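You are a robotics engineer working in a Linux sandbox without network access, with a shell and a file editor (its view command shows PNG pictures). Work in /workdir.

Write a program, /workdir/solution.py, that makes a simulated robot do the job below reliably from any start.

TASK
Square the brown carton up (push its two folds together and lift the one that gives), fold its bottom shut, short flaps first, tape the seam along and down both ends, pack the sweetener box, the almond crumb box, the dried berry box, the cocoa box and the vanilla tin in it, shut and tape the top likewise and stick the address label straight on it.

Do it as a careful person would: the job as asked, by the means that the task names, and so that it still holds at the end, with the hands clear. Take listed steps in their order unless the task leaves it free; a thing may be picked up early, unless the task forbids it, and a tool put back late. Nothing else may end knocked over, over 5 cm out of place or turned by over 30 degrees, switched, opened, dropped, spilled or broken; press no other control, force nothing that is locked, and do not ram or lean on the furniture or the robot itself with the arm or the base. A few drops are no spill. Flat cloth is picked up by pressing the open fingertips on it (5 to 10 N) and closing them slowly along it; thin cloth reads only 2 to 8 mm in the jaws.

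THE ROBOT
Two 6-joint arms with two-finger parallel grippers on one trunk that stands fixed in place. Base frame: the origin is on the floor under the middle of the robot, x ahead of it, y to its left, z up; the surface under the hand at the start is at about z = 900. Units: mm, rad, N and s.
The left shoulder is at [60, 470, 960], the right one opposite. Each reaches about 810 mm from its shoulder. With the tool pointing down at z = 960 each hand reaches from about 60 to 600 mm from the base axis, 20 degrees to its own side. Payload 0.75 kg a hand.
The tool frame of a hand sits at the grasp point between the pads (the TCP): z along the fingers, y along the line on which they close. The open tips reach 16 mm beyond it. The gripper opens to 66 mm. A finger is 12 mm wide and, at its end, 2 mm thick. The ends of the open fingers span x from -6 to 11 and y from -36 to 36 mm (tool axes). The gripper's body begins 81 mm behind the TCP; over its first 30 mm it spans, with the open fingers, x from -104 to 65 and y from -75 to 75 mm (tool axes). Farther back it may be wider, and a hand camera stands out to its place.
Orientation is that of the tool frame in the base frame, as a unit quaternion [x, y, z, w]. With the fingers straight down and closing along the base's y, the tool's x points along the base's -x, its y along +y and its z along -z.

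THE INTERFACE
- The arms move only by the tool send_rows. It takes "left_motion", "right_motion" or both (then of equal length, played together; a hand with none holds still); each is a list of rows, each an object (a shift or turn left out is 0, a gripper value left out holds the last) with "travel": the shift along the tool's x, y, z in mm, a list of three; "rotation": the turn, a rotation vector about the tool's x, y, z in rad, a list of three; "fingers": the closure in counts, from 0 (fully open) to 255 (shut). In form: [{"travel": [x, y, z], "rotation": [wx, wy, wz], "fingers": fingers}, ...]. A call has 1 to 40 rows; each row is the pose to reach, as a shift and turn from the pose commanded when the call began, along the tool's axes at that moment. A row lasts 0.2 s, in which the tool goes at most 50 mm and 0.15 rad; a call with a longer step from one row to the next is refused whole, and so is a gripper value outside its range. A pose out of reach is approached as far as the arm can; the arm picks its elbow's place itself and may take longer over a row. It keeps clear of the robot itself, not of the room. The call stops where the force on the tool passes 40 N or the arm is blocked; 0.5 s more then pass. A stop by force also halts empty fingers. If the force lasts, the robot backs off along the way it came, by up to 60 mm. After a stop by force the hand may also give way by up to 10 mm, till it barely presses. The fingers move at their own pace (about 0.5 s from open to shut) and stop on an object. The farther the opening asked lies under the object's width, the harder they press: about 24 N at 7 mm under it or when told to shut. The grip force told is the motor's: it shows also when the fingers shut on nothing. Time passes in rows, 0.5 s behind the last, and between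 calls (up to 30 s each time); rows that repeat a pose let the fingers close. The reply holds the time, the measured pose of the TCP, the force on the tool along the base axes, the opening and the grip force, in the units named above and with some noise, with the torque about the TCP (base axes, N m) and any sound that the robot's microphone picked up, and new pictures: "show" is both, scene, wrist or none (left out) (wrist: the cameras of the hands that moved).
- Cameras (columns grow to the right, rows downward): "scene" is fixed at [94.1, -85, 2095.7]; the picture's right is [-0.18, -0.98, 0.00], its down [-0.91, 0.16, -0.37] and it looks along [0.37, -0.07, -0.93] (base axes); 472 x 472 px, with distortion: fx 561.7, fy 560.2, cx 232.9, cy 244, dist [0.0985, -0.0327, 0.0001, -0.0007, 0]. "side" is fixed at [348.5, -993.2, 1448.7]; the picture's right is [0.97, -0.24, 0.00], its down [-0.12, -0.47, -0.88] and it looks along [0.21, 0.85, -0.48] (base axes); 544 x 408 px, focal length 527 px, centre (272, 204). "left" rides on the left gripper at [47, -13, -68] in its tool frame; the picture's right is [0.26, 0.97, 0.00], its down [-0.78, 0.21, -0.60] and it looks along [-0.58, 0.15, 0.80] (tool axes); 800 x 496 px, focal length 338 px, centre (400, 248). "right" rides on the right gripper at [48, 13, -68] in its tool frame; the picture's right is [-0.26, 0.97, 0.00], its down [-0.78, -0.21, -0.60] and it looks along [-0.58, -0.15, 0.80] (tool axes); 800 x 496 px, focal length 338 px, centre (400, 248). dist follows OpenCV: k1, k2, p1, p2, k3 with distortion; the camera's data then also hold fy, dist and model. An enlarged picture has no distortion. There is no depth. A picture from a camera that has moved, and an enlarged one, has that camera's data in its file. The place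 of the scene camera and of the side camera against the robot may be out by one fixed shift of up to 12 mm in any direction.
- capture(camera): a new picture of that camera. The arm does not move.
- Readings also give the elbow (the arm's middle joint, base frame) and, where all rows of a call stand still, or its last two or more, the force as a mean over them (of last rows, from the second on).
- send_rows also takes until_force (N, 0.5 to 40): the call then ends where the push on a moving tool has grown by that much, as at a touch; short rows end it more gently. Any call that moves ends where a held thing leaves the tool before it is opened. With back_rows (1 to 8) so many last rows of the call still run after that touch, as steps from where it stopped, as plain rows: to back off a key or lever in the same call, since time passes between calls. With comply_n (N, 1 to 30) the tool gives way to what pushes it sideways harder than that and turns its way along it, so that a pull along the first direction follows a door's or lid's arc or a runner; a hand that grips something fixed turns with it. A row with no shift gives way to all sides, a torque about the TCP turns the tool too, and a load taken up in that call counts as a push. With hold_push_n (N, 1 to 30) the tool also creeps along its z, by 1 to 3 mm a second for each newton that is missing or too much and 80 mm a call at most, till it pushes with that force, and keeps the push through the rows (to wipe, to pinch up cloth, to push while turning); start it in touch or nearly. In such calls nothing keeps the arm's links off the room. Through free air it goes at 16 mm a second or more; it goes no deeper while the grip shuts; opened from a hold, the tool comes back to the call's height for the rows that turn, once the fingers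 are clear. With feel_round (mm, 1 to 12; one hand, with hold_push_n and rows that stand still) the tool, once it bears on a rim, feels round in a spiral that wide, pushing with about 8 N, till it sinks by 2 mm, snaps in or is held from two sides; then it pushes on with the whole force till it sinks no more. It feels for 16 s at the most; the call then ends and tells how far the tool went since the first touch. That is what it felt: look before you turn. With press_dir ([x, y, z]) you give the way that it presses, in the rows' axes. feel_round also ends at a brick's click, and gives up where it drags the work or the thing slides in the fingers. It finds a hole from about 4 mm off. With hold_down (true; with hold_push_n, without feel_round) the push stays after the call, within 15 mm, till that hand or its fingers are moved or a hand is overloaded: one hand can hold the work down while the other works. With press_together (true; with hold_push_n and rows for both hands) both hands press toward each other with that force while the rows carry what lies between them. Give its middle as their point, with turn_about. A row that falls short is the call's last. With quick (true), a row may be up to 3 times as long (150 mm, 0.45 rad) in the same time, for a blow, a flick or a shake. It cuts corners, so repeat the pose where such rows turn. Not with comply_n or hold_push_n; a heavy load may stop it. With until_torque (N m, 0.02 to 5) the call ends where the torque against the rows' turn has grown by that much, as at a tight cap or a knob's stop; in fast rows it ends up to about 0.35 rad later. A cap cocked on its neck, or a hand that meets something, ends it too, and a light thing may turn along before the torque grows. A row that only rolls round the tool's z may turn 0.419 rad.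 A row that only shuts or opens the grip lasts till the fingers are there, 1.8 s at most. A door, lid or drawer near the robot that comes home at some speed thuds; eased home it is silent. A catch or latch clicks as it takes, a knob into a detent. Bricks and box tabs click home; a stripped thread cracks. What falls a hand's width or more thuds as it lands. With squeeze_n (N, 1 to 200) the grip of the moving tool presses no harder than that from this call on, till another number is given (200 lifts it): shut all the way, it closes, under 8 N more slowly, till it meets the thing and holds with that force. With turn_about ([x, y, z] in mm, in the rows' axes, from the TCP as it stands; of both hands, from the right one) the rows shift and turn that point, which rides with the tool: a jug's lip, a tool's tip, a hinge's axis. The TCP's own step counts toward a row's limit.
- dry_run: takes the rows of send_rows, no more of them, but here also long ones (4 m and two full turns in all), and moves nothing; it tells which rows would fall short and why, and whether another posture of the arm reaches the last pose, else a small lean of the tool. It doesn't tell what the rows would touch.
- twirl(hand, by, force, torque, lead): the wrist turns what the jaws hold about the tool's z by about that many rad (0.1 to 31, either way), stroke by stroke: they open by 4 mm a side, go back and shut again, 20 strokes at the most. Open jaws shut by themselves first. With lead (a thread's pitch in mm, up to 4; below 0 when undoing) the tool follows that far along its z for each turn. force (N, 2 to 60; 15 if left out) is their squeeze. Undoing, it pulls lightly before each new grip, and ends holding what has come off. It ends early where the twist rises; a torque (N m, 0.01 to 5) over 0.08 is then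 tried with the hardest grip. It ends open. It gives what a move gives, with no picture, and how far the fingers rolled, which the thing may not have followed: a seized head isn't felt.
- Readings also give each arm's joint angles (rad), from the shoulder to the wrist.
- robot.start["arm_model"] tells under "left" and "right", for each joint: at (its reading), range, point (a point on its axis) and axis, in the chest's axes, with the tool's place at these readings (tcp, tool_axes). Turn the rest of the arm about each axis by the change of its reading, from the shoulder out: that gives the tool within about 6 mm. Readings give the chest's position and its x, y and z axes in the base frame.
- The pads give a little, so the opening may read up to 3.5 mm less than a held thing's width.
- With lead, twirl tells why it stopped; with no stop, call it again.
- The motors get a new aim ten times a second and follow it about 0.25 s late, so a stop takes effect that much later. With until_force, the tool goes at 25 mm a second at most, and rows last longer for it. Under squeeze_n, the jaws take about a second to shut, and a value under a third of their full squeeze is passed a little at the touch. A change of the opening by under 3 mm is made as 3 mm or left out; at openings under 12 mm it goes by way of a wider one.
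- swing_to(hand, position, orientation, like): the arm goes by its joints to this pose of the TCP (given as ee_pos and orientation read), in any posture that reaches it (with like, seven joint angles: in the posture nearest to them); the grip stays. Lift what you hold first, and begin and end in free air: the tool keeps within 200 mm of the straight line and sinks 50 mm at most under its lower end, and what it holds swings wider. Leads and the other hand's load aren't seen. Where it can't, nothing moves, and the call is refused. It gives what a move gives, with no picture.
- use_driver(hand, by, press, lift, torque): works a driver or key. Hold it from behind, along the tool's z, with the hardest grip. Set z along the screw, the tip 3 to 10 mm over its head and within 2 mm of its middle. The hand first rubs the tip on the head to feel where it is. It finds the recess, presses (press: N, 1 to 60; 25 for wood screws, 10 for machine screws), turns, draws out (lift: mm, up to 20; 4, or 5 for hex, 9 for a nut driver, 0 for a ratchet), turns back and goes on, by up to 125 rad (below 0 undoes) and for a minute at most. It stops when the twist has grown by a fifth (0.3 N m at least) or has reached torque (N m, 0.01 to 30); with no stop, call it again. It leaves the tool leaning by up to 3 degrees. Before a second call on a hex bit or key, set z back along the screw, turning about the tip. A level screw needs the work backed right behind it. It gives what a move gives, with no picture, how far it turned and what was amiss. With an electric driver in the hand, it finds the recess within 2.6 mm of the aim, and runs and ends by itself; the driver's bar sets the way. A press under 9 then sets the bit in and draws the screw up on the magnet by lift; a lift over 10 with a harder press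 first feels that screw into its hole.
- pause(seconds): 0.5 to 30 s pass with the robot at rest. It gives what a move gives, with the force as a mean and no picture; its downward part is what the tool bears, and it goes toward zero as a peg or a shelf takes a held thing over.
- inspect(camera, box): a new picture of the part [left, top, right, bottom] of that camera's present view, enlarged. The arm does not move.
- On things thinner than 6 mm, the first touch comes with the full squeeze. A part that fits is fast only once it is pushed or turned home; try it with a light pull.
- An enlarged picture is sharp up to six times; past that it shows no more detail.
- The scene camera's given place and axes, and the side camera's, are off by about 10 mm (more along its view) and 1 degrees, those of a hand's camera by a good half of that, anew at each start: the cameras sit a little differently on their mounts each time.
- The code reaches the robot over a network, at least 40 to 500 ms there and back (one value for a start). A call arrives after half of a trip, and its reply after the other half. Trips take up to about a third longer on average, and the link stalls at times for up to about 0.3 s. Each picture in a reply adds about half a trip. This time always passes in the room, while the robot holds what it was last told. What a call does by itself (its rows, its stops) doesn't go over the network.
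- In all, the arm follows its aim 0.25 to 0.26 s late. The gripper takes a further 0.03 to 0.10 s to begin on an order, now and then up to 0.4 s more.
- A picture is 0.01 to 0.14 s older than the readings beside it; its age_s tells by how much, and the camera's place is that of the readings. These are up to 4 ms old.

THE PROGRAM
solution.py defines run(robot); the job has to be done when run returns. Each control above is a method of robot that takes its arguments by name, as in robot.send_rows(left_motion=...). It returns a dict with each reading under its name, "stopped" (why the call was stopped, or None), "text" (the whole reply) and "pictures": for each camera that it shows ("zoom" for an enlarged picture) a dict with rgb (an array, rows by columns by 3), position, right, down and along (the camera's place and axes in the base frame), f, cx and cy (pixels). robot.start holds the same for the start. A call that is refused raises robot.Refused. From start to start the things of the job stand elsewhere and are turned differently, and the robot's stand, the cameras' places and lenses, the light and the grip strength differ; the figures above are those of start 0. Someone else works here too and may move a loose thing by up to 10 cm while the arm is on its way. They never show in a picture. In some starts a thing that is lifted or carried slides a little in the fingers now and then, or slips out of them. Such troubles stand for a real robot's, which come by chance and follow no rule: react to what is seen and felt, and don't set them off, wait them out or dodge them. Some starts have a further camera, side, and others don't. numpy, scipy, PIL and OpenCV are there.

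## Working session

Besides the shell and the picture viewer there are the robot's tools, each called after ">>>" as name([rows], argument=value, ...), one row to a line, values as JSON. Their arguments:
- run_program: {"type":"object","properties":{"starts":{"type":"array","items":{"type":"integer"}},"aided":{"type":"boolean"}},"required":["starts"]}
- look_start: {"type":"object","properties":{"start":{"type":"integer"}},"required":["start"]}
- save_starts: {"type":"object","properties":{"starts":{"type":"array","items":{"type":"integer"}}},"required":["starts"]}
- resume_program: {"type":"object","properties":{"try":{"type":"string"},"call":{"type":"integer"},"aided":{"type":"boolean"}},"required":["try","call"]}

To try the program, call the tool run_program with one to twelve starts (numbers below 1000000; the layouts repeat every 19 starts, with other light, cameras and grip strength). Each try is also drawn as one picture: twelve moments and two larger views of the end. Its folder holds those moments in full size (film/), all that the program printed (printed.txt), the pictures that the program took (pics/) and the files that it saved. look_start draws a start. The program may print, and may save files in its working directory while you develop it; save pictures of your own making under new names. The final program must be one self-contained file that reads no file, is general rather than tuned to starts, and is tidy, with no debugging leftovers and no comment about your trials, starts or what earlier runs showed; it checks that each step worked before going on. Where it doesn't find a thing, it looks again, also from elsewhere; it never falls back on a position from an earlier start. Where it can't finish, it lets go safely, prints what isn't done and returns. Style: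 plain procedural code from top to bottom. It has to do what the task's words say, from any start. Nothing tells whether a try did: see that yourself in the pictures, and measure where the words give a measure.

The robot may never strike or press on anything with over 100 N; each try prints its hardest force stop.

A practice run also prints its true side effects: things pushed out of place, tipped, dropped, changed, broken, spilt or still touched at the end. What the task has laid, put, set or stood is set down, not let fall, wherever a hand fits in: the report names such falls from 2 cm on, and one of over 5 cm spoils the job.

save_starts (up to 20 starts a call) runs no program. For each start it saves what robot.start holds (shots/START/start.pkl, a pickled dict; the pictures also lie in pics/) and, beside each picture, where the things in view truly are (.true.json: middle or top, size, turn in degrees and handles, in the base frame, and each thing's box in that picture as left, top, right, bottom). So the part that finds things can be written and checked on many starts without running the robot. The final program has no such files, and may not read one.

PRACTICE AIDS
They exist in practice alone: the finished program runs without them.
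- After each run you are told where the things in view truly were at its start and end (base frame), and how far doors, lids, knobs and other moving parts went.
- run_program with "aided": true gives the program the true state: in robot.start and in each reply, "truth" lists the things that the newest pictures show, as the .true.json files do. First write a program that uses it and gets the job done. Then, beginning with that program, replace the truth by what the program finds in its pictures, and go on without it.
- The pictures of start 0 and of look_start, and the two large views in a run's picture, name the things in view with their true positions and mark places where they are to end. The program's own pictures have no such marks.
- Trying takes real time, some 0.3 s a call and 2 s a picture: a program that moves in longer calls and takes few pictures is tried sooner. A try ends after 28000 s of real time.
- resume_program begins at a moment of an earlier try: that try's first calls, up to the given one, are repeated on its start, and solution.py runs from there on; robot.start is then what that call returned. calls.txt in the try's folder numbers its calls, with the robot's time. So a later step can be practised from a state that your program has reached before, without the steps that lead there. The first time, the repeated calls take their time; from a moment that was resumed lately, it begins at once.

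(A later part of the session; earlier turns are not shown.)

```bash
cd /workdir; cat src/b_world.py; cat src/d_steps.py
```

```text
# ---------------------------------------------------------------- the things

TABLE = 900.0
HALF_LENGTH, HALF_WIDTH, WALL, FLAP, CARD = 105.0, 72.5, 96.0, 72.0, 3.0
LID = {'bottom': 171.0, 'top': 101.0}   # height of that end of the carton while it is up
LONG_HINGE, SHORT_HINGE = -1.5, -5.5    # the hinges' heights against that
FLOOR = 7.0
FLAT_REACH = WALL / 2 + FLAP            # from the flat carton's middle line to its flaps' edges
FLAT_HALF = HALF_LENGTH + HALF_WIDTH    # from its folds to its middle

# Length, width and height of each item, and its place in the carton (across, along).
ITEMS = {'sweetener box': (vec(85, 48, 36), (31, -50)),
         'almond crumb box': (vec(85, 48, 36), (31, 50)),
         'dried berry box': (vec(62, 42, 34), (-36, -63)),
         'cocoa box': (vec(62, 42, 34), (-36, 63)),
         'vanilla tin': (vec(43, 43, 40), (-36, 0))}
BOARD = vec(300, 320, 14)
LABEL = vec(114, 76)
LABEL_HEIGHT = 89.0

# The tape gun's frame: x from the handle to the roller, z along the roller.
ROLL, ROLL_RADIUS = vec(37, 9, 0), 54.0
ROLLER, ROLLER_RADIUS = vec(141.5, -50.4, 0), 12.0
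HANDLE = vec(-42, -18.6, -21)
GUN_HEIGHT, GUN_WEIGHT = 29.0, 3.5


def flat_frame(x, y, azimuth, z=TABLE):
    return vec(x, y, z), rz(azimuth)


def standing(frame, size, *offset):
    """A block that stands on a frame's origin, or at an offset from it."""
    return block(at(frame, *(offset or (0, 0, 0))) + UP * size[2] / 2, frame[1], size)


def on_flap(half, hinge, angle, radius, outside=0):
    """Distance from the carton's middle, and height, of a point of a flap bent inward."""
    return (half - radius * sin(angle) + outside * cos(angle),
            hinge + radius * cos(angle) + outside * sin(angle))


def carton_blocks(end, short, long):
    """The carton's walls, and its upper flaps at these angles."""
    frame, blocks = S['carton'], []
    for turn, half, length, hinge, angle in ((0, HALF_WIDTH, HALF_LENGTH, LONG_HINGE, long),
                                             (90, HALF_LENGTH, HALF_WIDTH, SHORT_HINGE, short)):
        for axes in (frame[1] @ rz(turn), frame[1] @ rz(turn + 180)):
            top = LID[end] + hinge
            out, up = on_flap(half, top, angle, FLAP / 2)
            blocks += [standing((frame[0], axes), (CARD, 2 * length, top), half, 0, 0),
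                       block(at((frame[0], axes), out, 0, up), axes @ ry(-angle), (CARD, 2 * length, FLAP))]
    return blocks


def surroundings(but=None):
    """The table, the things behind the board and the things of the job beside the carton, as blocks."""
    behind = vec(S['board'][0][0] + BOARD[0] / 2 + 25, 0, TABLE), ry(30)
    return [block((S['edge'] + 500, 0, TABLE - 50), np.eye(3), (1000, 3000, 100)),
            block(at(behind, 50, 0, 150), behind[1], (100, 3000, 400)),
            standing(S['board'], BOARD),
            standing(S['label'], (120, 118, LABEL_HEIGHT), 26, 0, -LABEL_HEIGHT),
            block(S['label'][0], S['label'][1], (*LABEL, 4)),
            standing(S['gun'], (307, 125, 2 * GUN_HEIGHT), 0, 0, -GUN_HEIGHT),
            *(standing(S[name], size) for name, (size, _) in ITEMS.items() if name != but and name in S)]


# ---------------------------------------------------------------- helpers for the steps

PARK = {'left': (vec(200, 560, 1150), aim(30, 80)), 'right': (vec(200, -560, 1150), aim(-30, 80))}


def require(ok, trouble):
    if not ok:
        raise Failed(trouble)


def holds(hand, size):
    return size - 4.5 < width(hand) < size + 3 and width(hand) > 1


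def park(*hands):
    swing(**{h: PARK[h] for h in hands})


def back_off(hand, by, rise=0):
    """The pose that much farther back along the fingers, and higher."""
    return shifted(hand, -by * goal(hand)[1][:, 2] + rise * UP)


def moved_with(pose, old, new):
    """The pose of a hand that takes the frame old to new."""
    turn = new[1] @ old[1].T
    return new[0] + turn @ (pose[0] - old[0]), turn @ pose[1]


def plan_places():
    """Where the carton is squared and where it stands: right of the board, clear of the gun."""
    x = max(S['board'][0][0], 470)
    board_edge = S['board'][0][1] - BOARD[1] / 2
    gun_edge = S['gun'][0][1] + 63
    S['prying'] = max(455, S['edge'] + 165), min(board_edge - 18, -60)
    S['squaring'] = flat_frame(x - 20, min(board_edge - 62, 10), 0)
    S['creasing'] = flat_frame(x - 20, min(board_edge - 125, (board_edge + gun_edge) / 2 + 90), 0)
    centre = vec(x - 85, min(board_edge - 135, -170), TABLE)
    S['bench'] = centre, rz(heading(centre - SHOULDER['right']))
    S['packing'] = vec(centre[0], min(board_edge - 255, -240), TABLE), S['bench'][1]


# ---------------------------------------------------------------- squaring the carton up

LIP, SLOT = 228.0, 185.0   # from the left fold: where the upper flap overhangs the lower, and where it is held
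SKEW = -7                 # the right hand's turn in the plane of the flap that it holds


def at_flap(flat, along, depth, height, skew):
    """The open right hand with its lower fingertip that far in from the flat carton's near edge."""
    R = flat[1] @ aim(0, 32, -90) @ ry(skew)
    return at(flat, depth - FLAT_REACH, -along, height) - R[:, 1] * OPEN / 2, R, OPEN


def left_tip_at(points, azimuths):
    """The shut left hand with its fingertips at the first of some low points that leaves it room."""
    things, tilts = surroundings()[1:], [aim(*a) for a in itertools.product(azimuths, (58, 52, 47, 43), (0, 30, -30))]
    for point in points:
        rooms = [(clearance('left', point, R, 0, things), R) for R in tilts
                 if stretch('left', point + 15 * UP, R) < REACH - 2]
        room, R = max(rooms, key=lambda r: min(r[0], 16) - r[1][2, 2], default=(0, None))
        if room > 8:
            return point, R, 0


def prying_way(flat, skew, table=0):
    """Along the table to the lower flap's edge, up over it, and in under the upper flap."""
    return [at_flap(flat, along, depth, table + height, turn) for along, depth, height, turn in (
        (LIP, -18, 4, skew), (LIP, -13, 1, skew), (LIP, 10, 1, skew), (LIP, 11, 4, skew), (LIP, 14, 7, skew),
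        (LIP - 8, 21, 8, skew), (SLOT, 34, 10, SKEW))]


def plan_prying(flat):
    """The left hand's pose on the flat carton and the right hand's skew, if both hands get there."""
    def easy(p, R, _):
        q = inverse('right', p, R)
        return q is not None and q[4] > .25 and -2.6 < q[3] < 0 and stretch('right', p, R) > 190

    press = left_tip_at([at(flat, across, -along, 9) for along in (85, 70, 55, 42) for across in (-35, -85)],
                        range(-80, -29, 10))
    for skew in (-8, 0, 10, 20):
        if (press and at(flat, -18 - FLAT_REACH, -LIP, 0)[0] > S['edge'] + 8
                and all(easy(*pose) for pose in prying_way(flat, skew) + [at_flap(flat, LIP, -18, 110, skew)])):
            return press, skew


def touch_down(point):
    """Sets the shut right fingers down at a point, and gives their height there."""
    R = aim(heading(point - SHOULDER['right']), 82)
    swing(right=(point + 110 * UP, R, 0))
    move(speed=25, right=(point + 16 * UP, R))
    settle('right')
    return lower_until_stopped('right', 35)


def turn_flat(flat):
    """Turns the flat carton straight by a push on one end of a long edge, where there is room for that."""
    middle, angle, pushes = at(flat, 0, -FLAT_HALF, 0), -4 - heading(flat[1][:, 0]), []
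    for side, offset in itertools.product((1, -1), (155, 130, 105)):
        arm = flat[1] @ vec(-side * (FLAT_REACH + 7), -side * np.sign(angle) * offset, 0)
        travel = side * flat[1][:, 0] * np.radians(abs(angle)) * 115**2 / offset
        way = [middle + t * rz(t * angle / 2) @ travel + rz(t * angle) @ arm for t in np.linspace(0, 1, 5)]
        way.insert(0, way[0] - 16 * unit(travel))
        poses = [(p + 5 * UP, aim(heading(p - SHOULDER['right']), 82), 0) for p in way]
        if way[0][0] > S['edge'] + 10 and all(
                reachable('right', *p) and clearance('right', *p, surroundings()[1:]) > 14 for p in poses):
            pushes.append((abs((middle + travel)[0] - S['prying'][0]), way, middle + travel))
    if not pushes:
        return None
    _, way, middle = min(pushes, key=lambda push: push[0])
    print('shove', way[0], way[-1], angle)  #D
    height = touch_down(way[0]) + 3 - TABLE
    R = goal('right')[1]
    move(speed=9, right=[(p + height * UP, R) for p in way])
    move(speed=25, right=[(way[-1] + 8 * unit(way[0] - way[1]) + up * UP, R) for up in (14, 130)])
    return middle + FLAT_HALF * rz(-4)[:, 1], rz(-4)


def beside_board(flat, x):
    """The flat carton with its middle at x, and as near to the board as it fits."""
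    y = S['prying'][1] - FLAT_REACH * abs(flat[1][1, 0])
    return vec(x + FLAT_HALF * flat[1][0, 1], y, TABLE), flat[1]


def drag_flat(flat, target):
    """Presses on the flat carton's middle and slides it along."""
    print('shove drag', flat[0], target[0], heading(flat[1][:, 0]))  #D
    touch_down(at(flat, 0, -FLAT_HALF, 11))
    end = where('right')[0] + target[0] - flat[0]
    for _ in range(3):
        rest = (end - where('right')[0]) * (1, 1, 0)
        if norm(rest) > 3:
            move(speed=10, keep_trim=True, right=shifted('right', rest))
    move(speed=20, right=[(where('right')[0] + up * UP, goal('right')[1]) for up in (5, 120)])
    return target


def pinch_upper_layer():
    """Holds the flat carton down, slides a finger between its layers and takes the upper long flap."""
    expected = None
    for _ in range(8):
        flat = see_flat(expected)
        plan = plan_prying(flat)
        if plan is None:
            target = beside_board(flat, S['prying'][0])
            if abs(heading(flat[1][:, 0]) + 4) < 6 or plan_prying((target[0] - 6 * Y, target[1])):
                expected = drag_flat(flat, target)
            else:
                expected = turn_flat(flat) or drag_flat(flat, beside_board(flat, S['edge'] + 215))
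            park('right')
            continue
        (point, R, _), skew = plan
        swing(left=(point + 120 * UP, R, 0), right=at_flap(flat, LIP, -18, 110, skew))
        move(speed=22, left=(point + 14 * UP, R), right=at_flap(flat, LIP, -18, 18, skew))
        settle('left', 'right')
        move(speed=8, keep_trim=True, left=(point - 42 * UP, R))
        lower_until_stopped('right', 38)
        tip, R = where('right')
        table = (tip + R[:, 1] * OPEN / 2)[2] - TABLE
        rep('left', 'press'); rep('right', 'table %.1f' % table); cart()  #D
        move(speed=4, keep_trim=True, right=prying_way(flat, skew, table))
        rep('right', 'in'); cart()  #D
        shut_slowly('right')
        rep('right', 'pinch'); cart()  #D
        held = holds('right', CARD)
        if not held:
            jaws('right', OPEN)
            move(speed=10, right=[at_flap(flat, LIP, -30, table + 8, skew), at_flap(flat, LIP, -30, 110, skew)])
        move(speed=20, left=[(where('left')[0] + up * UP, goal('left')[1]) for up in (5, 120)])
        if held:
            return see_flat(flat)
        park('left', 'right')
    raise Failed('the upper layer of the flat carton could not be pinched')


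def shut_slowly(hand):
    p, R, opening, _ = goal(hand)
    play({hand: [(p, R, opening * t) for t in np.linspace(1, 0, 8)[1:]]}, True)


def push_folds_together(flat):
    """Holds the left fold back while the upper layer, with the right fold, is pushed up and at it."""
    move(speed=10, spin=2.5, right=moved_with(goal('right'), flat, S['squaring']))
    cart('placed')  #D
    along = S['squaring'][1][:, 1]
    stop = left_tip_at([at(S['squaring'], across, 16, 5) for across in (-35, -55, -75)], (-75, -65, -55))
    require(stop, 'the left hand does not reach the left fold')
    point, R, _ = stop
    swing(left=(point + 110 * UP, R, 0))
    move(speed=20, left=(point + 14 * UP, R))
    settle('left')
    point[2] = lower_until_stopped('left', 35) + 1.5
    move(speed=5, left=(point, R))
    settle('left')
    move(speed=4, keep_trim=True, left=shifted('left', -14 * along))
    rep('left', 'stop'); cart()  #D
    start, R = goal('right')[:2]
    span = 2 * HALF_WIDTH
    move(speed=8, keep_trim=True,
         right=[(start + along * (span * (1 - cos(a)) + 3) + UP * (span * sin(a) - 14), R)
                for a in (10, 20, 30, 45, 60, 75, 85, 94)])
    wait(4)
    rep('right', 'arc'); rep('left'); cart()  #D
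    require(holds('right', CARD), 'the carton slipped from the fingers')
    move(speed=12, right=shifted('right', -60 * along + 25 * UP))
    move(speed=20, left=back_off('left', 30, 130))
    park('left')


def crease_corners():
    """Leans the open tube on its left fold and bends it past square, so that it stays square."""
    def leaning(angle, roll, lift=0):
        span, frame = 2 * HALF_WIDTH, (S['creasing'][0] + (lift + 1) * UP, rx(-roll))
        return (at(frame, -82, -span * cos(angle) - (SLOT - span), span * sin(angle) + 6),
                frame[1] @ aim(0, 10, -90) @ ry(SKEW))

    move(speed=20, spin=5, right=leaning(58, 55, 35))
    cart('leaning')  #D
    move(speed=10, spin=3, right=[leaning(*a) for a in ((58, 55), (75, 45), (95, 30), (115, 15), (130, 5), (149, 3))])
    wait(8)
    rep('right', 'over'); cart()  #D
    move(speed=10, right=[leaning(115, 4), leaning(90, 4, 10), leaning(90, 0, 50)])
    cart('hang')  #D
    require(holds('right', CARD), 'the carton slipped from the fingers')


def stand_bottom_up():
    """Turns the tube's near end up and stands it as near to its place as the arm reaches."""
    centre, axes = S['bench']

    def holding(back, lift, dip, along=60):
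        return (at((centre, axes), HALF_WIDTH - back, along, LID['bottom'] + 33 + lift),
                axes @ aim(0, dip, -90) @ ry(SKEW))

    while not reachable('right', *holding(6, 10, 82, 72)):
        centre = centre - 5 * axes[:, 0]
    p, R = goal('right')[:2]
    high = vec(p[0], (p[1] + holding(0, 0, 0)[0][1]) / 2, 1200)
    move(speed=25, spin=5, right=[(high - 40 * UP, aim(5, 20, -90) @ ry(SKEW)),
                                  (high, aim(20, 50, -90) @ ry(SKEW)), holding(60, 85, 72)])
    cart('up')  #D
    move(speed=8, spin=3, right=[holding(40, 45, 80), holding(15, 22, 82), holding(6, 8, 82)])
    lower_until_stopped('right', 35)
    rep('right', 'stood'); cart()  #D
    move(speed=5, right=[(where('right')[0] + shift * axes[:, 1], goal('right')[1]) for shift in (0, 12)])
    jaws('right', 22)
    move(speed=12, right=back_off('right', 55))
    cart('free')  #D
    S['carton'] = centre, axes
    park('right')


def bring_to(place, end, long=0, within=16):
    """Finds the standing carton and, if need be, drags it to a place by an upright flap.

    The open tube is dragged by its near flap and ends its way to the right, which shears it back to square.
    """
    for _ in range(3):
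        S['carton'] = carton = see_carton(end, 0, long)
        turn = wrap(heading(carton[1][:, 0]) - heading(place[1][:, 0]))
        if norm(carton[0] - place[0]) < within and abs(turn) < within / 3:
            return
        if end == 'bottom':
            edge, R = at(carton, -HALF_WIDTH, 0, LID[end] + FLAP), carton[1] @ aim(90, 85)
        else:
            edge, R = at(carton, 0, -HALF_LENGTH, LID[end] + FLAP - 4), carton[1] @ aim(0, 85)
        swing(right=(edge + 35 * UP, R, 44))
        settle('right')
        move(speed=12, right=(edge - 22 * UP, R))
        jaws('right', 0)
        if holds('right', CARD):
            beyond = (at(place, 0, 16, 0), place[1]) if end == 'bottom' else place
            move(speed=9, spin=2.5, right=[moved_with(goal('right'), carton, to) for to in (beyond, place)])
            S['carton'] = place
        jaws('right', 30)
        move(speed=15, right=shifted('right', 55 * UP))
        park('right')
    raise Failed('the carton could not be brought to its place')


def square_up():
    push_folds_together(pinch_upper_layer())
    crease_corners()
    stand_bottom_up()
    bring_to(S['bench'], 'bottom', within=22)


# ---------------------------------------------------------------- folding flaps

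SPLAY = 35   # how far the top's long flaps rest outward while the carton is packed


def on_short_flap(end, side, angle, radius, opening=OPEN):
    """The right hand, upright, with its inner fingertip on a short flap and its outer one off the carton."""
    out, up = on_flap(HALF_LENGTH, LID[end] + SHORT_HINGE, angle, radius, 1.5)
    return at(S['carton'], 20, side * (out + opening / 2), up), S['carton'][1] @ aim(0, 80), opening


def squeeze_short_flap(end, side):
    """Squeezes a pressed-in short flap toward its wall: it springs back by two fifths of its bend."""
    squeeze = [on_short_flap(end, side, 130 + 22 * t, 42, OPEN - 45 * t) for t in np.linspace(0, 1, 8)]
    move(speed=7, right=[on_short_flap(end, side, a, r) for a, r in ((90, 46), (112, 43), (130, 42))])
    cart('130')  #D
    play({'right': squeeze})
    wait(9)
    rep('right', 'squeezed'); cart()  #D
    play({'right': squeeze[::-2] + squeeze[:1]})
    move(speed=15, right=[on_short_flap(end, side, *a) for a in ((105, 42), (80, 42), (35, 100), (20, 108))])
    cart('free')  #D


def push_short_flaps_in(end):
    """Pushes both short flaps in at once, so that the light carton stays where it is."""
    def left(angle, radius, outside=4):
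        out, up = on_flap(HALF_LENGTH, LID[end] + SHORT_HINGE, angle, radius, outside)
        return at(S['carton'], 20, out, up), S['carton'][1] @ aim(-90, 37, 90), 0

    def right(angle, radius, outside=0):
        p, R, opening = on_short_flap(end, -1, angle, radius)
        return p - outside * S['carton'][1][:, 1], R, opening

    swing(left=left(0, 110, 70), right=right(0, 110, 30))
    move(speed=20, left=left(0, 54, 22), right=right(0, 54, 24))
    settle('left', 'right')
    cart('ready')  #D
    angles = range(0, 81, 10)
    move(speed=6, left=[left(a, 54 - a / 15) for a in angles],
         right=[right(a, 54 - a / 15, max(0, 7 - a / 4)) for a in angles])
    cart('80')  #D
    move(speed=6, left=left(102, 47), right=right(90, 46))
    rep('left', 'in')  #D
    squeeze_short_flap(end, -1)
    move(speed=15, left=[left(80, 47), left(50, 50), left(20, 70, 70)])
    park('left', 'right')


def on_long_flap(end, hand, angle, outside, along=66):
    """A shut hand with its fingertips on its long flap: the left on the far one, the right on the near one."""
    out, up = on_flap(HALF_WIDTH, LID[end] + LONG_HINGE, angle, 56, outside)
    R = aim(-102, 36) if hand == 'left' else aim(30, 45)
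    return at(S['carton'], -MIRROR[hand] * out, along, up), S['carton'][1] @ R, 0


def pushing_long_flap(end, hand, start, stop, along=66):
    return [on_long_flap(end, hand, a, 7 - max(a, 0) / 12, along) for a in np.linspace(start, stop, 10)]


def beside_long_flap(end, hand, angle, along=66):
    p, R, _ = on_long_flap(end, hand, angle, 40, along)
    return p - 50 * R[:, 2] + 45 * UP, R, 0


def crease_long_flaps(end, along=66):
    """Holds the shut long flaps down for a while and lets them spring back."""
    move(keep_trim=True, **{h: (*on_long_flap(end, h, 90, 0, along), -5 * UP) for h in SHOULDER})
    wait(6)
    rep('left', 'held'); rep('right'); cart()  #D
    move(speed=14, **{h: [on_long_flap(end, h, *a, along) for a in ((88, 3), (70, 8), (50, 14), (40, 45))]
                      for h in SHOULDER})
    cart('gable')  #D
    move(**{h: back_off(h, 40, 40) for h in SHOULDER})
    park('left', 'right')


def fold_bottom():
    """Folds the short flaps, then both long ones at once, so that the light carton stays where it is."""
    push_short_flaps_in('bottom')
    S['carton'] = see_carton('bottom', 80, 0)
    swing(right=on_short_flap('bottom', 1, 35, 110))
    move(speed=20, right=on_short_flap('bottom', 1, 48, 50))
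    settle('right')
    move(speed=7, right=on_short_flap('bottom', 1, 70, 47))
    squeeze_short_flap('bottom', 1)
    park('right')
    ckpt('short')  #D
    S['carton'] = see_carton('bottom', 90, 0)
    swing(**{h: beside_long_flap('bottom', h, 0) for h in SHOULDER})
    move(speed=20, **{h: on_long_flap('bottom', h, 0, 28) for h in SHOULDER})
    settle('left', 'right')
    move(speed=7, **{h: pushing_long_flap('bottom', h, 0, 90) for h in SHOULDER})
    rep('left', 'shut'); rep('right'); cart()  #D
    crease_long_flaps('bottom')


def fold_top():
    """Presses the short flaps down to the items, and holds them down till a long flap lies over them."""
    for side in (-1, 1):
        S['carton'] = see_carton('top', 0, -SPLAY)
        p, R, _ = on_short_flap('top', side, 0, 54)
        outside = side * 22 * S['carton'][1][:, 1]
        swing(right=(p + outside + 60 * UP, R, OPEN))
        move(speed=20, right=(p + outside, R))
        settle('right')
        move(speed=7, right=[on_short_flap('top', side, a, 54 - a / 11) for a in (0, 20, 40, 60, 80, 100, 120, 142)])
        wait(8)
        rep('right', 'pressed'); cart()  #D
        move(speed=15, right=[on_short_flap('top', side, *a) for a in ((105, 42), (80, 42), (35, 100), (20, 118))])
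        cart('free')  #D
        park('right')
    ckpt('topshort')  #D
    S['carton'] = carton = see_carton('top', 81, -SPLAY)
    between_flaps, R, along = at(carton, -12, 0, LID['top'] + SHORT_HINGE), carton[1] @ aim(0, 77), 50
    swing(right=(between_flaps + 100 * UP, R, OPEN), left=beside_long_flap('top', 'left', -SPLAY, along))
    move(speed=20, right=(between_flaps + 30 * UP, R), left=on_long_flap('top', 'left', -SPLAY, 35, along))
    settle('left', 'right')
    move(speed=6, right=(between_flaps - 14 * UP, R))
    rep('right', 'wedge'); cart()  #D
    move(speed=7, left=pushing_long_flap('top', 'left', -SPLAY, 58, along))
    rep('left', 'far'); cart()  #D
    move(speed=15, right=back_off('right', 110))
    cart('alone')  #D
    move(right=[beside_long_flap('top', 'right', -SPLAY, along), on_long_flap('top', 'right', -SPLAY, 35, along)])
    settle('right')
    move(speed=7, right=pushing_long_flap('top', 'right', -SPLAY, 58, along))
    cart('near')  #D
    move(speed=7, **{h: pushing_long_flap('top', h, 58, 90, along)[3::3] for h in SHOULDER})
    crease_long_flaps('top', along)
```

```bash
cd /workdir; cat src/e_tape.py src/f_pack.py src/g_label.py
```

```text
# ---------------------------------------------------------------- taping

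GRIP = aim(0, 45, 180)                             # the right hand's axes in the gun's frame
UPRIGHT = vec([0, 0, -1], [0, -1, 0], [-1, 0, 0])  # the upright gun's axes in the carton's frame
ROLLING_FORCE, HOLDING_FORCE = 6.5, 11.0


def at_handle(gun, rise=0):
    return at(gun, *HANDLE) + rise * UP, gun[1] @ GRIP


def graspable(gun):
    """The gun's frame, turned about the handle as far as the wrist's range demands."""
    for turn in (0, -4, 4, -8, 8, -12, 12):
        turned = at(gun, *HANDLE) - gun[1] @ rz(turn) @ HANDLE, gun[1] @ rz(turn)
        if all(reachable('right', *at_handle(turned, rise)) for rise in (0, 150)):
            return turned
    raise Failed('the tape gun is out of reach')


def take_gun():
    for _ in range(3):
        S['gun'] = gun = graspable(see_gun())
        swing(right=(*at_handle(gun, 150), OPEN))
        move(right=at_handle(gun, 55))
        settle('right')
        move(speed=12, right=at_handle(gun))
        settle('right')
        jaws('right', 0)
        rep('right', 'gun'); tell('gun')  #D
        if holds('right', 22.5):
            S['right'].update(lever=GRIP.T @ (ROLLER - HANDLE), centre=GRIP.T @ (ROLL / 2 - HANDLE), weight=GUN_WEIGHT)
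            move(speed=20, right=at_handle(gun, 150))
            rep('right', 'lifted'); tell('gun')  #D
            if holds('right', 22.5):
                return
        S['right'].update(EMPTY)
        move(right=[(*goal('right')[:2], OPEN), at_handle(gun, 150)])
        park('right')
    raise Failed('the tape gun could not be taken')


def put_gun_back():
    swing(speed=35, right=at_handle(S['gun'], 210))
    move(right=at_handle(S['gun'], 40))
    move(speed=8, right=at_handle(S['gun'], 6))
    S['right'].update(EMPTY)
    move(speed=4, right=at_handle(S['gun'], 2))
    rep('right', 'gun down'); tell('gun')  #D
    jaws('right', OPEN)
    move(speed=20, right=at_handle(S['gun'], 150))
    tell('gun', 'left')  #D
    park('right')


def roller_at(roller, lean, press=(0, 0)):
    """The right hand with the gun's roller at a place in the carton's frame, pressing along and up."""
    R = S['carton'][1] @ rx(lean) @ UPRIGHT @ GRIP
    return at(S['carton'], *roller) - R @ S['right']['lever'], R, 0, S['carton'][1] @ vec(0, *press) * ROLLING_FORCE


def roller_lag():
    return lag('right') @ S['carton'][1]


def roll(roller, step, lean, press):
    """Rolls on by a step along and up, and gives the roller's place on the surface that it presses."""
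    roller, normal = roller + vec(0, *step), vec(0, *press)
    move(speed=7, spin=3.5, keep_trim=True, right=roller_at(roller, lean, press))
    require(holds('right', 24), 'the tape gun slipped')
    print('   roll', roller, lean, 'lag', roller_lag(), 'w', width('right')); dev_roller(); cart()  #D
    return roller + normal * (roller_lag() @ normal) * 0.8


def round_corner(roller, step, lean, press):
    """Rolls on until the roller goes over the carton's edge, and gives the place that it comes to."""
    normal = vec(0, *press)
    for _ in range(9):
        roller = roller + vec(0, *step)
        move(speed=4, keep_trim=True, right=roller_at(roller, lean, press))
        print('   corner', roller, 'lag', roller_lag()); dev_roller()  #D
        if roller_lag() @ normal > 8:
            return roller + roller_lag() * (0, 1, 1)
    raise Failed("the tape gun did not find the carton's edge")


def hold_seam(end):
    """Presses both long flaps shut near the left end, with a finger of the left hand on each."""
    point, R = at(S['carton'], 0, 68, LID[end]), S['carton'][1] @ aim(-90, 35)
    swing(left=(point + 100 * UP, R, 56))
    move(speed=15, left=(point + 58 * UP, R))
    settle('left')
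    move(speed=7, left=[(point + 36 * UP, R), (point + 3 * UP, R, 56, -9 * UP), (point + 3 * UP, R, 32, -HOLDING_FORCE * UP)])
    rep('left', 'seam'); cart()  #D


def hold_far_flap(end):
    """Moves the left hand out of the gun's way, to press on the far flap."""
    point, R = at(S['carton'], 52, 65, LID[end] + 3), S['carton'][1] @ aim(-134, 31, 84)
    move(speed=12, left=[(where('left')[0], *goal('left')[1:3]), (where('left')[0] + 25 * UP, goal('left')[1], 0)])
    move(speed=20, spin=8, left=[(at(S['carton'], 30, 95, LID[end] + 35), S['carton'][1] @ aim(-105, 35, 45)),
                                 (point + 20 * UP, R)])
    settle('left')
    move(speed=7, left=[(point, R), (point, R, 0, -HOLDING_FORCE * UP)])
    rep('left', 'far flap'); cart()  #D


def brace(newtons):
    """Has the left hand, as it holds the carton down, push along it too."""
    move(keep_trim=True, left=(*goal('left')[:3], S['carton'][1] @ vec(0, newtons, -HOLDING_FORCE)))


def lay_tape(end):
    """Rolls the tape up the right end, along the seam and down the left end, and cuts it there."""
    lid, beyond = LID[end], HALF_LENGTH + ROLLER_RADIUS
    roller = vec(0, -beyond - 25, lid - 48)
    swing(speed=35, right=roller_at(roller + (0, -40, 110), 30))
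    move(speed=20, right=roller_at(roller, 30))
    rep('right', 'hover')  #D
    settle('right')
    roller[0] -= see_roller(roller)[0]
    hold_seam(end)
    ckpt('hover' + end)  #D
    move(speed=7, keep_trim=True, right=roller_at(roller + (0, 18, 0), 30))
    brace(-3)
    S['heard'].clear()
    roller = roll(roller, (25, 0), 30, (1, 0))
    for rise, lean in ((0, 30), (14, 28), (14, 24), (10, 20)):
        roller = roll(roller, (0, rise), lean, (1, 0))
    roller = round_corner(roller, (0, 5), 20, (1, 0))
    snap('scene', at(S['carton'], 0, 0, lid), 220, end + '_a')  #D
    roller = roll(roller, (4, 0), 20, (0, -1))
    for lean in (12, 4, -4, -12, -20):
        roller = roll(roller, (21, 0), lean, (0, -1))
    require(S['heard'].count('rip') >= 3, 'the tape did not stick')
    hold_far_flap(end)
    for lean in (-28, -36, -44, -52):
        roller = roll(roller, ((HALF_LENGTH - 8 - roller[1]) * 8 / (lean + 60), 0), lean, (0, -1))
    ckpt('edge' + end)  #D
    roller = round_corner(roller, (5, 0), -52, (0, -1))
    roller = roll(roller, (0, -4), -52, (-1, 0))
    brace(3)
    for _ in range(3):
        roller = roll(roller, (0, -16), -52, (-1, 0))
    ckpt('cut' + end); snap('side', at(S['carton'], 0, 60, lid), 150, end + '_b')  #D
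    for lean in (-44, -37, -30, -24, -18):
        roller = roll(roller, (0, 0), lean, (-1, 0))
        if 'snap' in S['heard']:
            break
    print('   heard', S['heard'])  #D
    move(speed=8, right=[roller_at(roller, lean), roller_at(roller + (0, 22, 0), lean)])
    move(speed=20, right=[roller_at(roller + (-25, 22, 100), -25), roller_at((0, -60, lid + 70), 0)])
    move(speed=15, left=[(where('left')[0] + up * UP, *goal('left')[1:3]) for up in (0, 60)])
    cart('taped')  #D
    park('left')
    require('snap' in S['heard'], 'the tape was not cut')


def tape(end):
    take_gun()
    S['carton'] = see_carton(end, 90, 53)
    lay_tape(end)
    put_gun_back()
    dev_show(end, 'taped')  #D

# ---------------------------------------------------------------- turning the carton over

def turn_over():
    """Clamps the carton by its ends, lifts it and rolls it over between the left fingertips and the right one."""
    S['carton'] = carton = see_carton('bottom', 90, 90)

    def clamp(height, tilt, roll, gap=0, force=0):
        centre, axis = at(carton, 0, 0, height), carton[1] @ rx(tilt)[:, 1]
        return {'left': (centre + (HALF_LENGTH + gap) * axis, carton[1] @ aim(-90, 33 - tilt / 2, roll), 56, -force * axis),
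                'right': (centre - (HALF_LENGTH + gap) * axis, carton[1] @ aim(72, 33 - tilt * 1.25), 0, force * axis)}

    def through(*poses):
        return {h: [pose[h] for pose in poses] for h in SHOULDER}

    first = next((roll for roll in (180, 176, 172, 168, -176, -172, -168)
                  if all(reachable('left', *clamp(*a, roll)['left']) for a in ((100, 0), (195, 22)))), 180)
    last = first - 180 * np.sign(wrap(np.degrees(inverse('left', *clamp(100, 0, first)['left'][:2])[5]) * MIRROR['left']))
    print('   rolls', first, last)  #D
    swing(**clamp(210, 0, first, 45))
    move(speed=20, **clamp(100, 0, first, 20))
    settle('left', 'right')
    move(speed=5, **through(clamp(100, 0, first), clamp(100, 0, first, 0, 12)))
    rep('left', 'clamp'); rep('right'); cart()  #D
    move(speed=10, spin=3, **through(clamp(125, 0, first, 0, 12), clamp(195, 22, first, 0, 12)))
    rep('left', 'lifted'); rep('right'); cart()  #D
    move(spin=6, **through(*(clamp(195, 22, roll, 0, 12) for roll in np.linspace(first, last, 5))))
    rep('left', 'rolled'); rep('right'); cart()  #D
    move(speed=8, spin=3, **through(clamp(100, 0, last, 0, 12), clamp(64, 0, last, 0, 12)))
    rep('left', 'down'); rep('right'); cart()  #D
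    move(speed=6, **through(clamp(68, 0, last), clamp(74, 0, last, 22)))
    cart('free')  #D
    move(**clamp(210, 0, last, 45))
    park('left', 'right')


def splay_long_flaps():
    """Bends the top's long flaps outward, both at once, to make room for the hand."""
    S['carton'] = carton = see_carton('top', 0, 0)

    def inside(angle, gap, rise=0):
        out, up = on_flap(HALF_WIDTH, LID['top'] + LONG_HINGE, -angle, 56, -gap)
        return {'left': (at(carton, out, 45, up + rise), carton[1] @ aim(-100, 44), 0),
                'right': (at(carton, -out, 45, up + rise), carton[1] @ aim(90, 85), 0)}

    swing(**inside(0, 24, 70))
    move(speed=15, **inside(0, 24, 25))
    settle('left', 'right')
    way = [inside(0, 24)] + [inside(angle, 9) for angle in np.linspace(0, SPLAY / 0.6, 7)]
    move(speed=7, **{h: [pose[h] for pose in way] for h in SHOULDER})
    wait(6)
    rep('left', 'splay'); rep('right'); cart()  #D
    move(speed=12, **{h: [inside(*a)[h] for a in ((SPLAY, 14), (SPLAY - 10, 24, 70))] for h in SHOULDER})
    cart('splayed')  #D
    park('left', 'right')


# ---------------------------------------------------------------- packing

BITE, LEAN = 13, 13   # how far the fingertips reach under an item's top, and its lean as it goes in


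def packing_grip(name):
    """A grip is the hand's turn against the item, its dip, its offset along the item and its lean sideways."""
    return 0, 76 if name.endswith('tin') else 63, 0, 0


def at_item(name, frame, grip, rise=0):
    turn, dip, offset, lean = grip
    return at(frame, offset, 0, ITEMS[name][0][2] - BITE) + rise * UP, frame[1] @ rx(lean) @ aim(turn, dip)


def ways_round(name, frame):
    """The frames in which an item looks the same."""
    turns = range(-60, 121, 15) if name.endswith('tin') else (0, 180)
    return [(frame[0], frame[1] @ rz(turn)) for turn in turns]


def room_for(hand, name, frame, grip, things):
    """The hand's clearance on its way down to an item; negative where it doesn't reach."""
    if not all(reachable(hand, *at_item(name, frame, grip, rise)) for rise in (0, 45)):
        return -99
    return min(clearance(hand, *at_item(name, frame, grip, rise), OPEN, things) for rise in (0, 30))


def direct_way(name, frame, things):
    """The item's frame in which the right hand can take it for packing, if there is one."""
    rooms = [(room_for('right', name, way, packing_grip(name), things), way) for way in ways_round(name, frame)]
    room, way = max(rooms, key=lambda r: min(r[0], 12) - abs(wrap(heading(r[1][1][:, 0]) - 45)) / 100)
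    return way if room > 5 else None


def free_spots(name, things):
    """Places where an item can stand, wholly on the board or wholly off it."""
    for x, y, turn in itertools.product(np.arange(S['edge'] + 60, 600, 20), range(-460, 260, 20), range(-60, 91, 15)):
        inside = BOARD[:2] / 2 - np.abs(local(S['board'], vec(x, y, 0))[:2])
        extent = np.abs(S['board'][1].T @ rz(turn))[:2, :2] @ ITEMS[name][0][:2] / 2
        if (inside > extent).all() or (inside < -extent - 15).any():
            yield flat_frame(x, y, turn, TABLE + BOARD[2] * (inside > 0).all())


def plan_relay(name, frame, things):
    """A hand, its grip and a spot, to bring an item to where the right hand can take it for packing."""
    size, picks = ITEMS[name][0], []
    later = [(turn, *packing_grip(name)[1:]) for turn in (-12, 12)]
    grips = itertools.product((0, 8, -8, 16, -16), (63, 55, 48, 42), (0, -size[0] / 4), (0, 9, -9))
    for grip, hand, way in itertools.product(grips, SHOULDER, ways_round(name, frame)[::3 if size[0] == size[1] else 1]):
        room = room_for(hand, name, way, grip, things)
        if room > 3:
            picks.append((abs(grip[0]) / 2 - grip[1] / 6 - grip[2] / 7 + abs(grip[3]) / 3 - min(room, 14), hand, way, grip))
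    spots = [spot for spot in sorted(free_spots(name, things), key=lambda spot: norm(spot[0] - frame[0]))
             if all(stretch('right', *at_item(name, spot, grip, 45)) < REACH - 8 for grip in later)]
    picks.sort(key=lambda pick: pick[0])
    for _, hand, way, grip in picks[:3] + picks[3::8]:
        for spot in spots:
            corners = vec([(*at(spot, x * size[0] / 2, y * size[1] / 2, 28), 0) for x in (-1, 0, 1) for y in (-1, 1)])
            if (room_for(hand, name, spot, grip, things[1:]) > 12 and min(distance(corners, t) for t in things) > 13
                    and all(room_for('right', name, spot, other, things[1:]) > 12 for other in later)):
                return hand, way, grip, spot
    raise Failed(f'the {name} is out of reach')


def pick(hand, name, frame, grip):
    """Takes an item and lifts it; tells whether the hand holds it."""
    size = ITEMS[name][0]
    swing(**{hand: (*at_item(name, frame, grip, 150), OPEN)})
    move(**{hand: at_item(name, frame, grip, 40)})
    settle(hand)
    move(speed=10, **{hand: at_item(name, frame, grip)})
    settle(hand)
    jaws(hand, 0)
    rep(hand, 'pick ' + name); tell(name)  #D
    if holds(hand, size[1]):
        S[hand]['weight'] = size.prod() / 150000
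        move(speed=18, **{hand: at_item(name, frame, grip, 150)})
        tell(name, 'lifted')  #D
        if holds(hand, size[1]):
            return True
    S[hand].update(EMPTY)
    jaws(hand, OPEN)
    move(**{hand: at_item(name, frame, grip, 150)})
    park(hand)
    return False


def relay(name, things):
    hand, way, grip, spot = plan_relay(name, S[name], things)
    print('   relay', name, hand, grip, spot[0], round(heading(spot[1][:, 0])))  #D
    if not pick(hand, name, way, grip):
        return
    swing(speed=35, **{hand: at_item(name, spot, grip, 150)})
    move(**{hand: at_item(name, spot, grip, 14)})
    settle(hand)
    lower_until_stopped(hand, 35)
    S[hand].update(EMPTY)
    move(speed=5, **{hand: (where(hand)[0], goal(hand)[1])})
    jaws(hand, OPEN)
    S[name] = spot
    move(**{hand: at_item(name, spot, grip, 150)})
    tell(name, 'relayed')  #D
    park(hand)


def put_in(name):
    """Lowers the item in the right hand to its place in the carton, leaning so that the fingers clear the wall."""
    size, (across, along) = ITEMS[name]

    def pose(share, rise):
        axes = S['carton'][1] @ ry(-np.sign(across) * LEAN * share) @ rz(-90 if along < 0 else 90)
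        foot = at(S['carton'], across * share, along * (1 + share) / 2, FLOOR + size[1] / 2 * sin(LEAN))
        return at_item(name, (foot, axes), packing_grip(name), rise)

    swing(speed=35, right=pose(0, 190))
    move(speed=18, right=[pose(0.2, 110), pose(0.7, 62), pose(1, 46)])
    settle('right')
    rep('right', 'over'); tell(name); cart()  #D
    move(speed=8, keep_trim=True, right=pose(1, 6))
    height = lower_until_stopped('right', 30, 4) - pose(1, 0)[0][2]
    rep('right', 'in %.1f' % height); tell(name); cart()  #D
    held = holds('right', size[1])
    S['right'].update(EMPTY)
    move(speed=5, right=(where('right')[0] + UP, goal('right')[1]))
    jaws('right', size[1] + 8)
    move(speed=10, right=[pose(1, 25), pose(0.7, 62)])
    move(right=pose(0, 190))
    tell(name, 'packed'); cart()  #D
    park('right')
    return held


def pack(name):
    for _ in range(5):
        S['carton'] = see_carton('top', 0, -SPLAY)
        S[name] = see_item(name)
        things = surroundings(name) + carton_blocks('top', 0, -SPLAY)
        way = direct_way(name, S[name], things)
        if way is None:
            relay(name, things)
        elif pick('right', name, way, packing_grip(name)) and put_in(name):
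            del S[name]
            return
    raise Failed(f'the {name} could not be packed')

# ---------------------------------------------------------------- the label

def peel_label():
    """Pinches the label's free end with the left hand and draws it off its feeder."""
    for _ in range(3):
        S['label'] = label = see_label()
        point, R = at(label, 15 - LABEL[0] / 2, 0, 0), label[1] @ aim(0, 25, 90)
        back = -label[1][:, 0]
        swing(left=(point + 60 * back + 110 * UP, R, 30))
        move(speed=20, left=(point + 32 * back + 14 * UP, R))
        settle('left')
        move(speed=6, left=(point, R))
        settle('left')
        jaws('left', 0)
        move(speed=7, left=(point + 50 * back + 5 * UP, R))
        move(speed=12, left=(point + 100 * back + 65 * UP, R))
        rep('left', 'peeled'); tell('address')  #D
        if label_is_off():
            return
        jaws('left', 30)
        park('left')
    raise Failed('the label could not be peeled off')


def stick_label():
    """Lays the label along the lid, pins it with the right hand while the left lets go, and smooths it."""
    S['carton'] = carton = see_carton('top', 90, 90)
    peel_label()
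    lid, held = LID['top'], 52

    def laying(along, height, dip, opening=0):
        return at(carton, 0, along, lid + height), carton[1] @ aim(-90, dip, 90), opening

    def on_label(across, along, height, force=0):
        return at(carton, across, along, lid + height), carton[1] @ aim(40, 62), 0, -force * UP

    move(left=shifted('left', 60 * UP))
    swing(speed=30, left=laying(held + 20, 130, 15))
    move(speed=15, left=laying(held, 85, 15))
    settle('left')
    tell('address', 'over'); ckpt('label')  #D
    move(speed=7, left=[laying(held - 13, 50, 15), laying(held - 5, 25, 22), laying(held, 4, 24)])
    rep('left', 'laid'); tell('address')  #D
    swing(right=on_label(0, 0, 90))
    move(speed=15, right=on_label(0, 0, 14))
    move(speed=6, right=[on_label(0, 0, 2), on_label(0, 0, 2, 7)])
    move(left=laying(held, 9, 24, 11))
    move(speed=4, left=laying(held + 35, 9, 24, 11))
    tell('address', 'out')  #D
    move(speed=15, left=laying(held + 80, 70, 24, 11))
    park('left')
    for across, along in ((0, 52), (24, 52), (24, -36), (-24, -36), (-24, 52)):
        move(speed=14, right=[(where('right')[0] + 8 * UP, goal('right')[1]), on_label(across, along, 10)])
        move(speed=6, right=[on_label(across, along, 2), on_label(across, along, 2, 6)])
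    move(speed=15, right=[(where('right')[0] + up * UP, goal('right')[1]) for up in (0, 90)])
    tell('address', 'stuck'); cart()  #D
    park('right')
```

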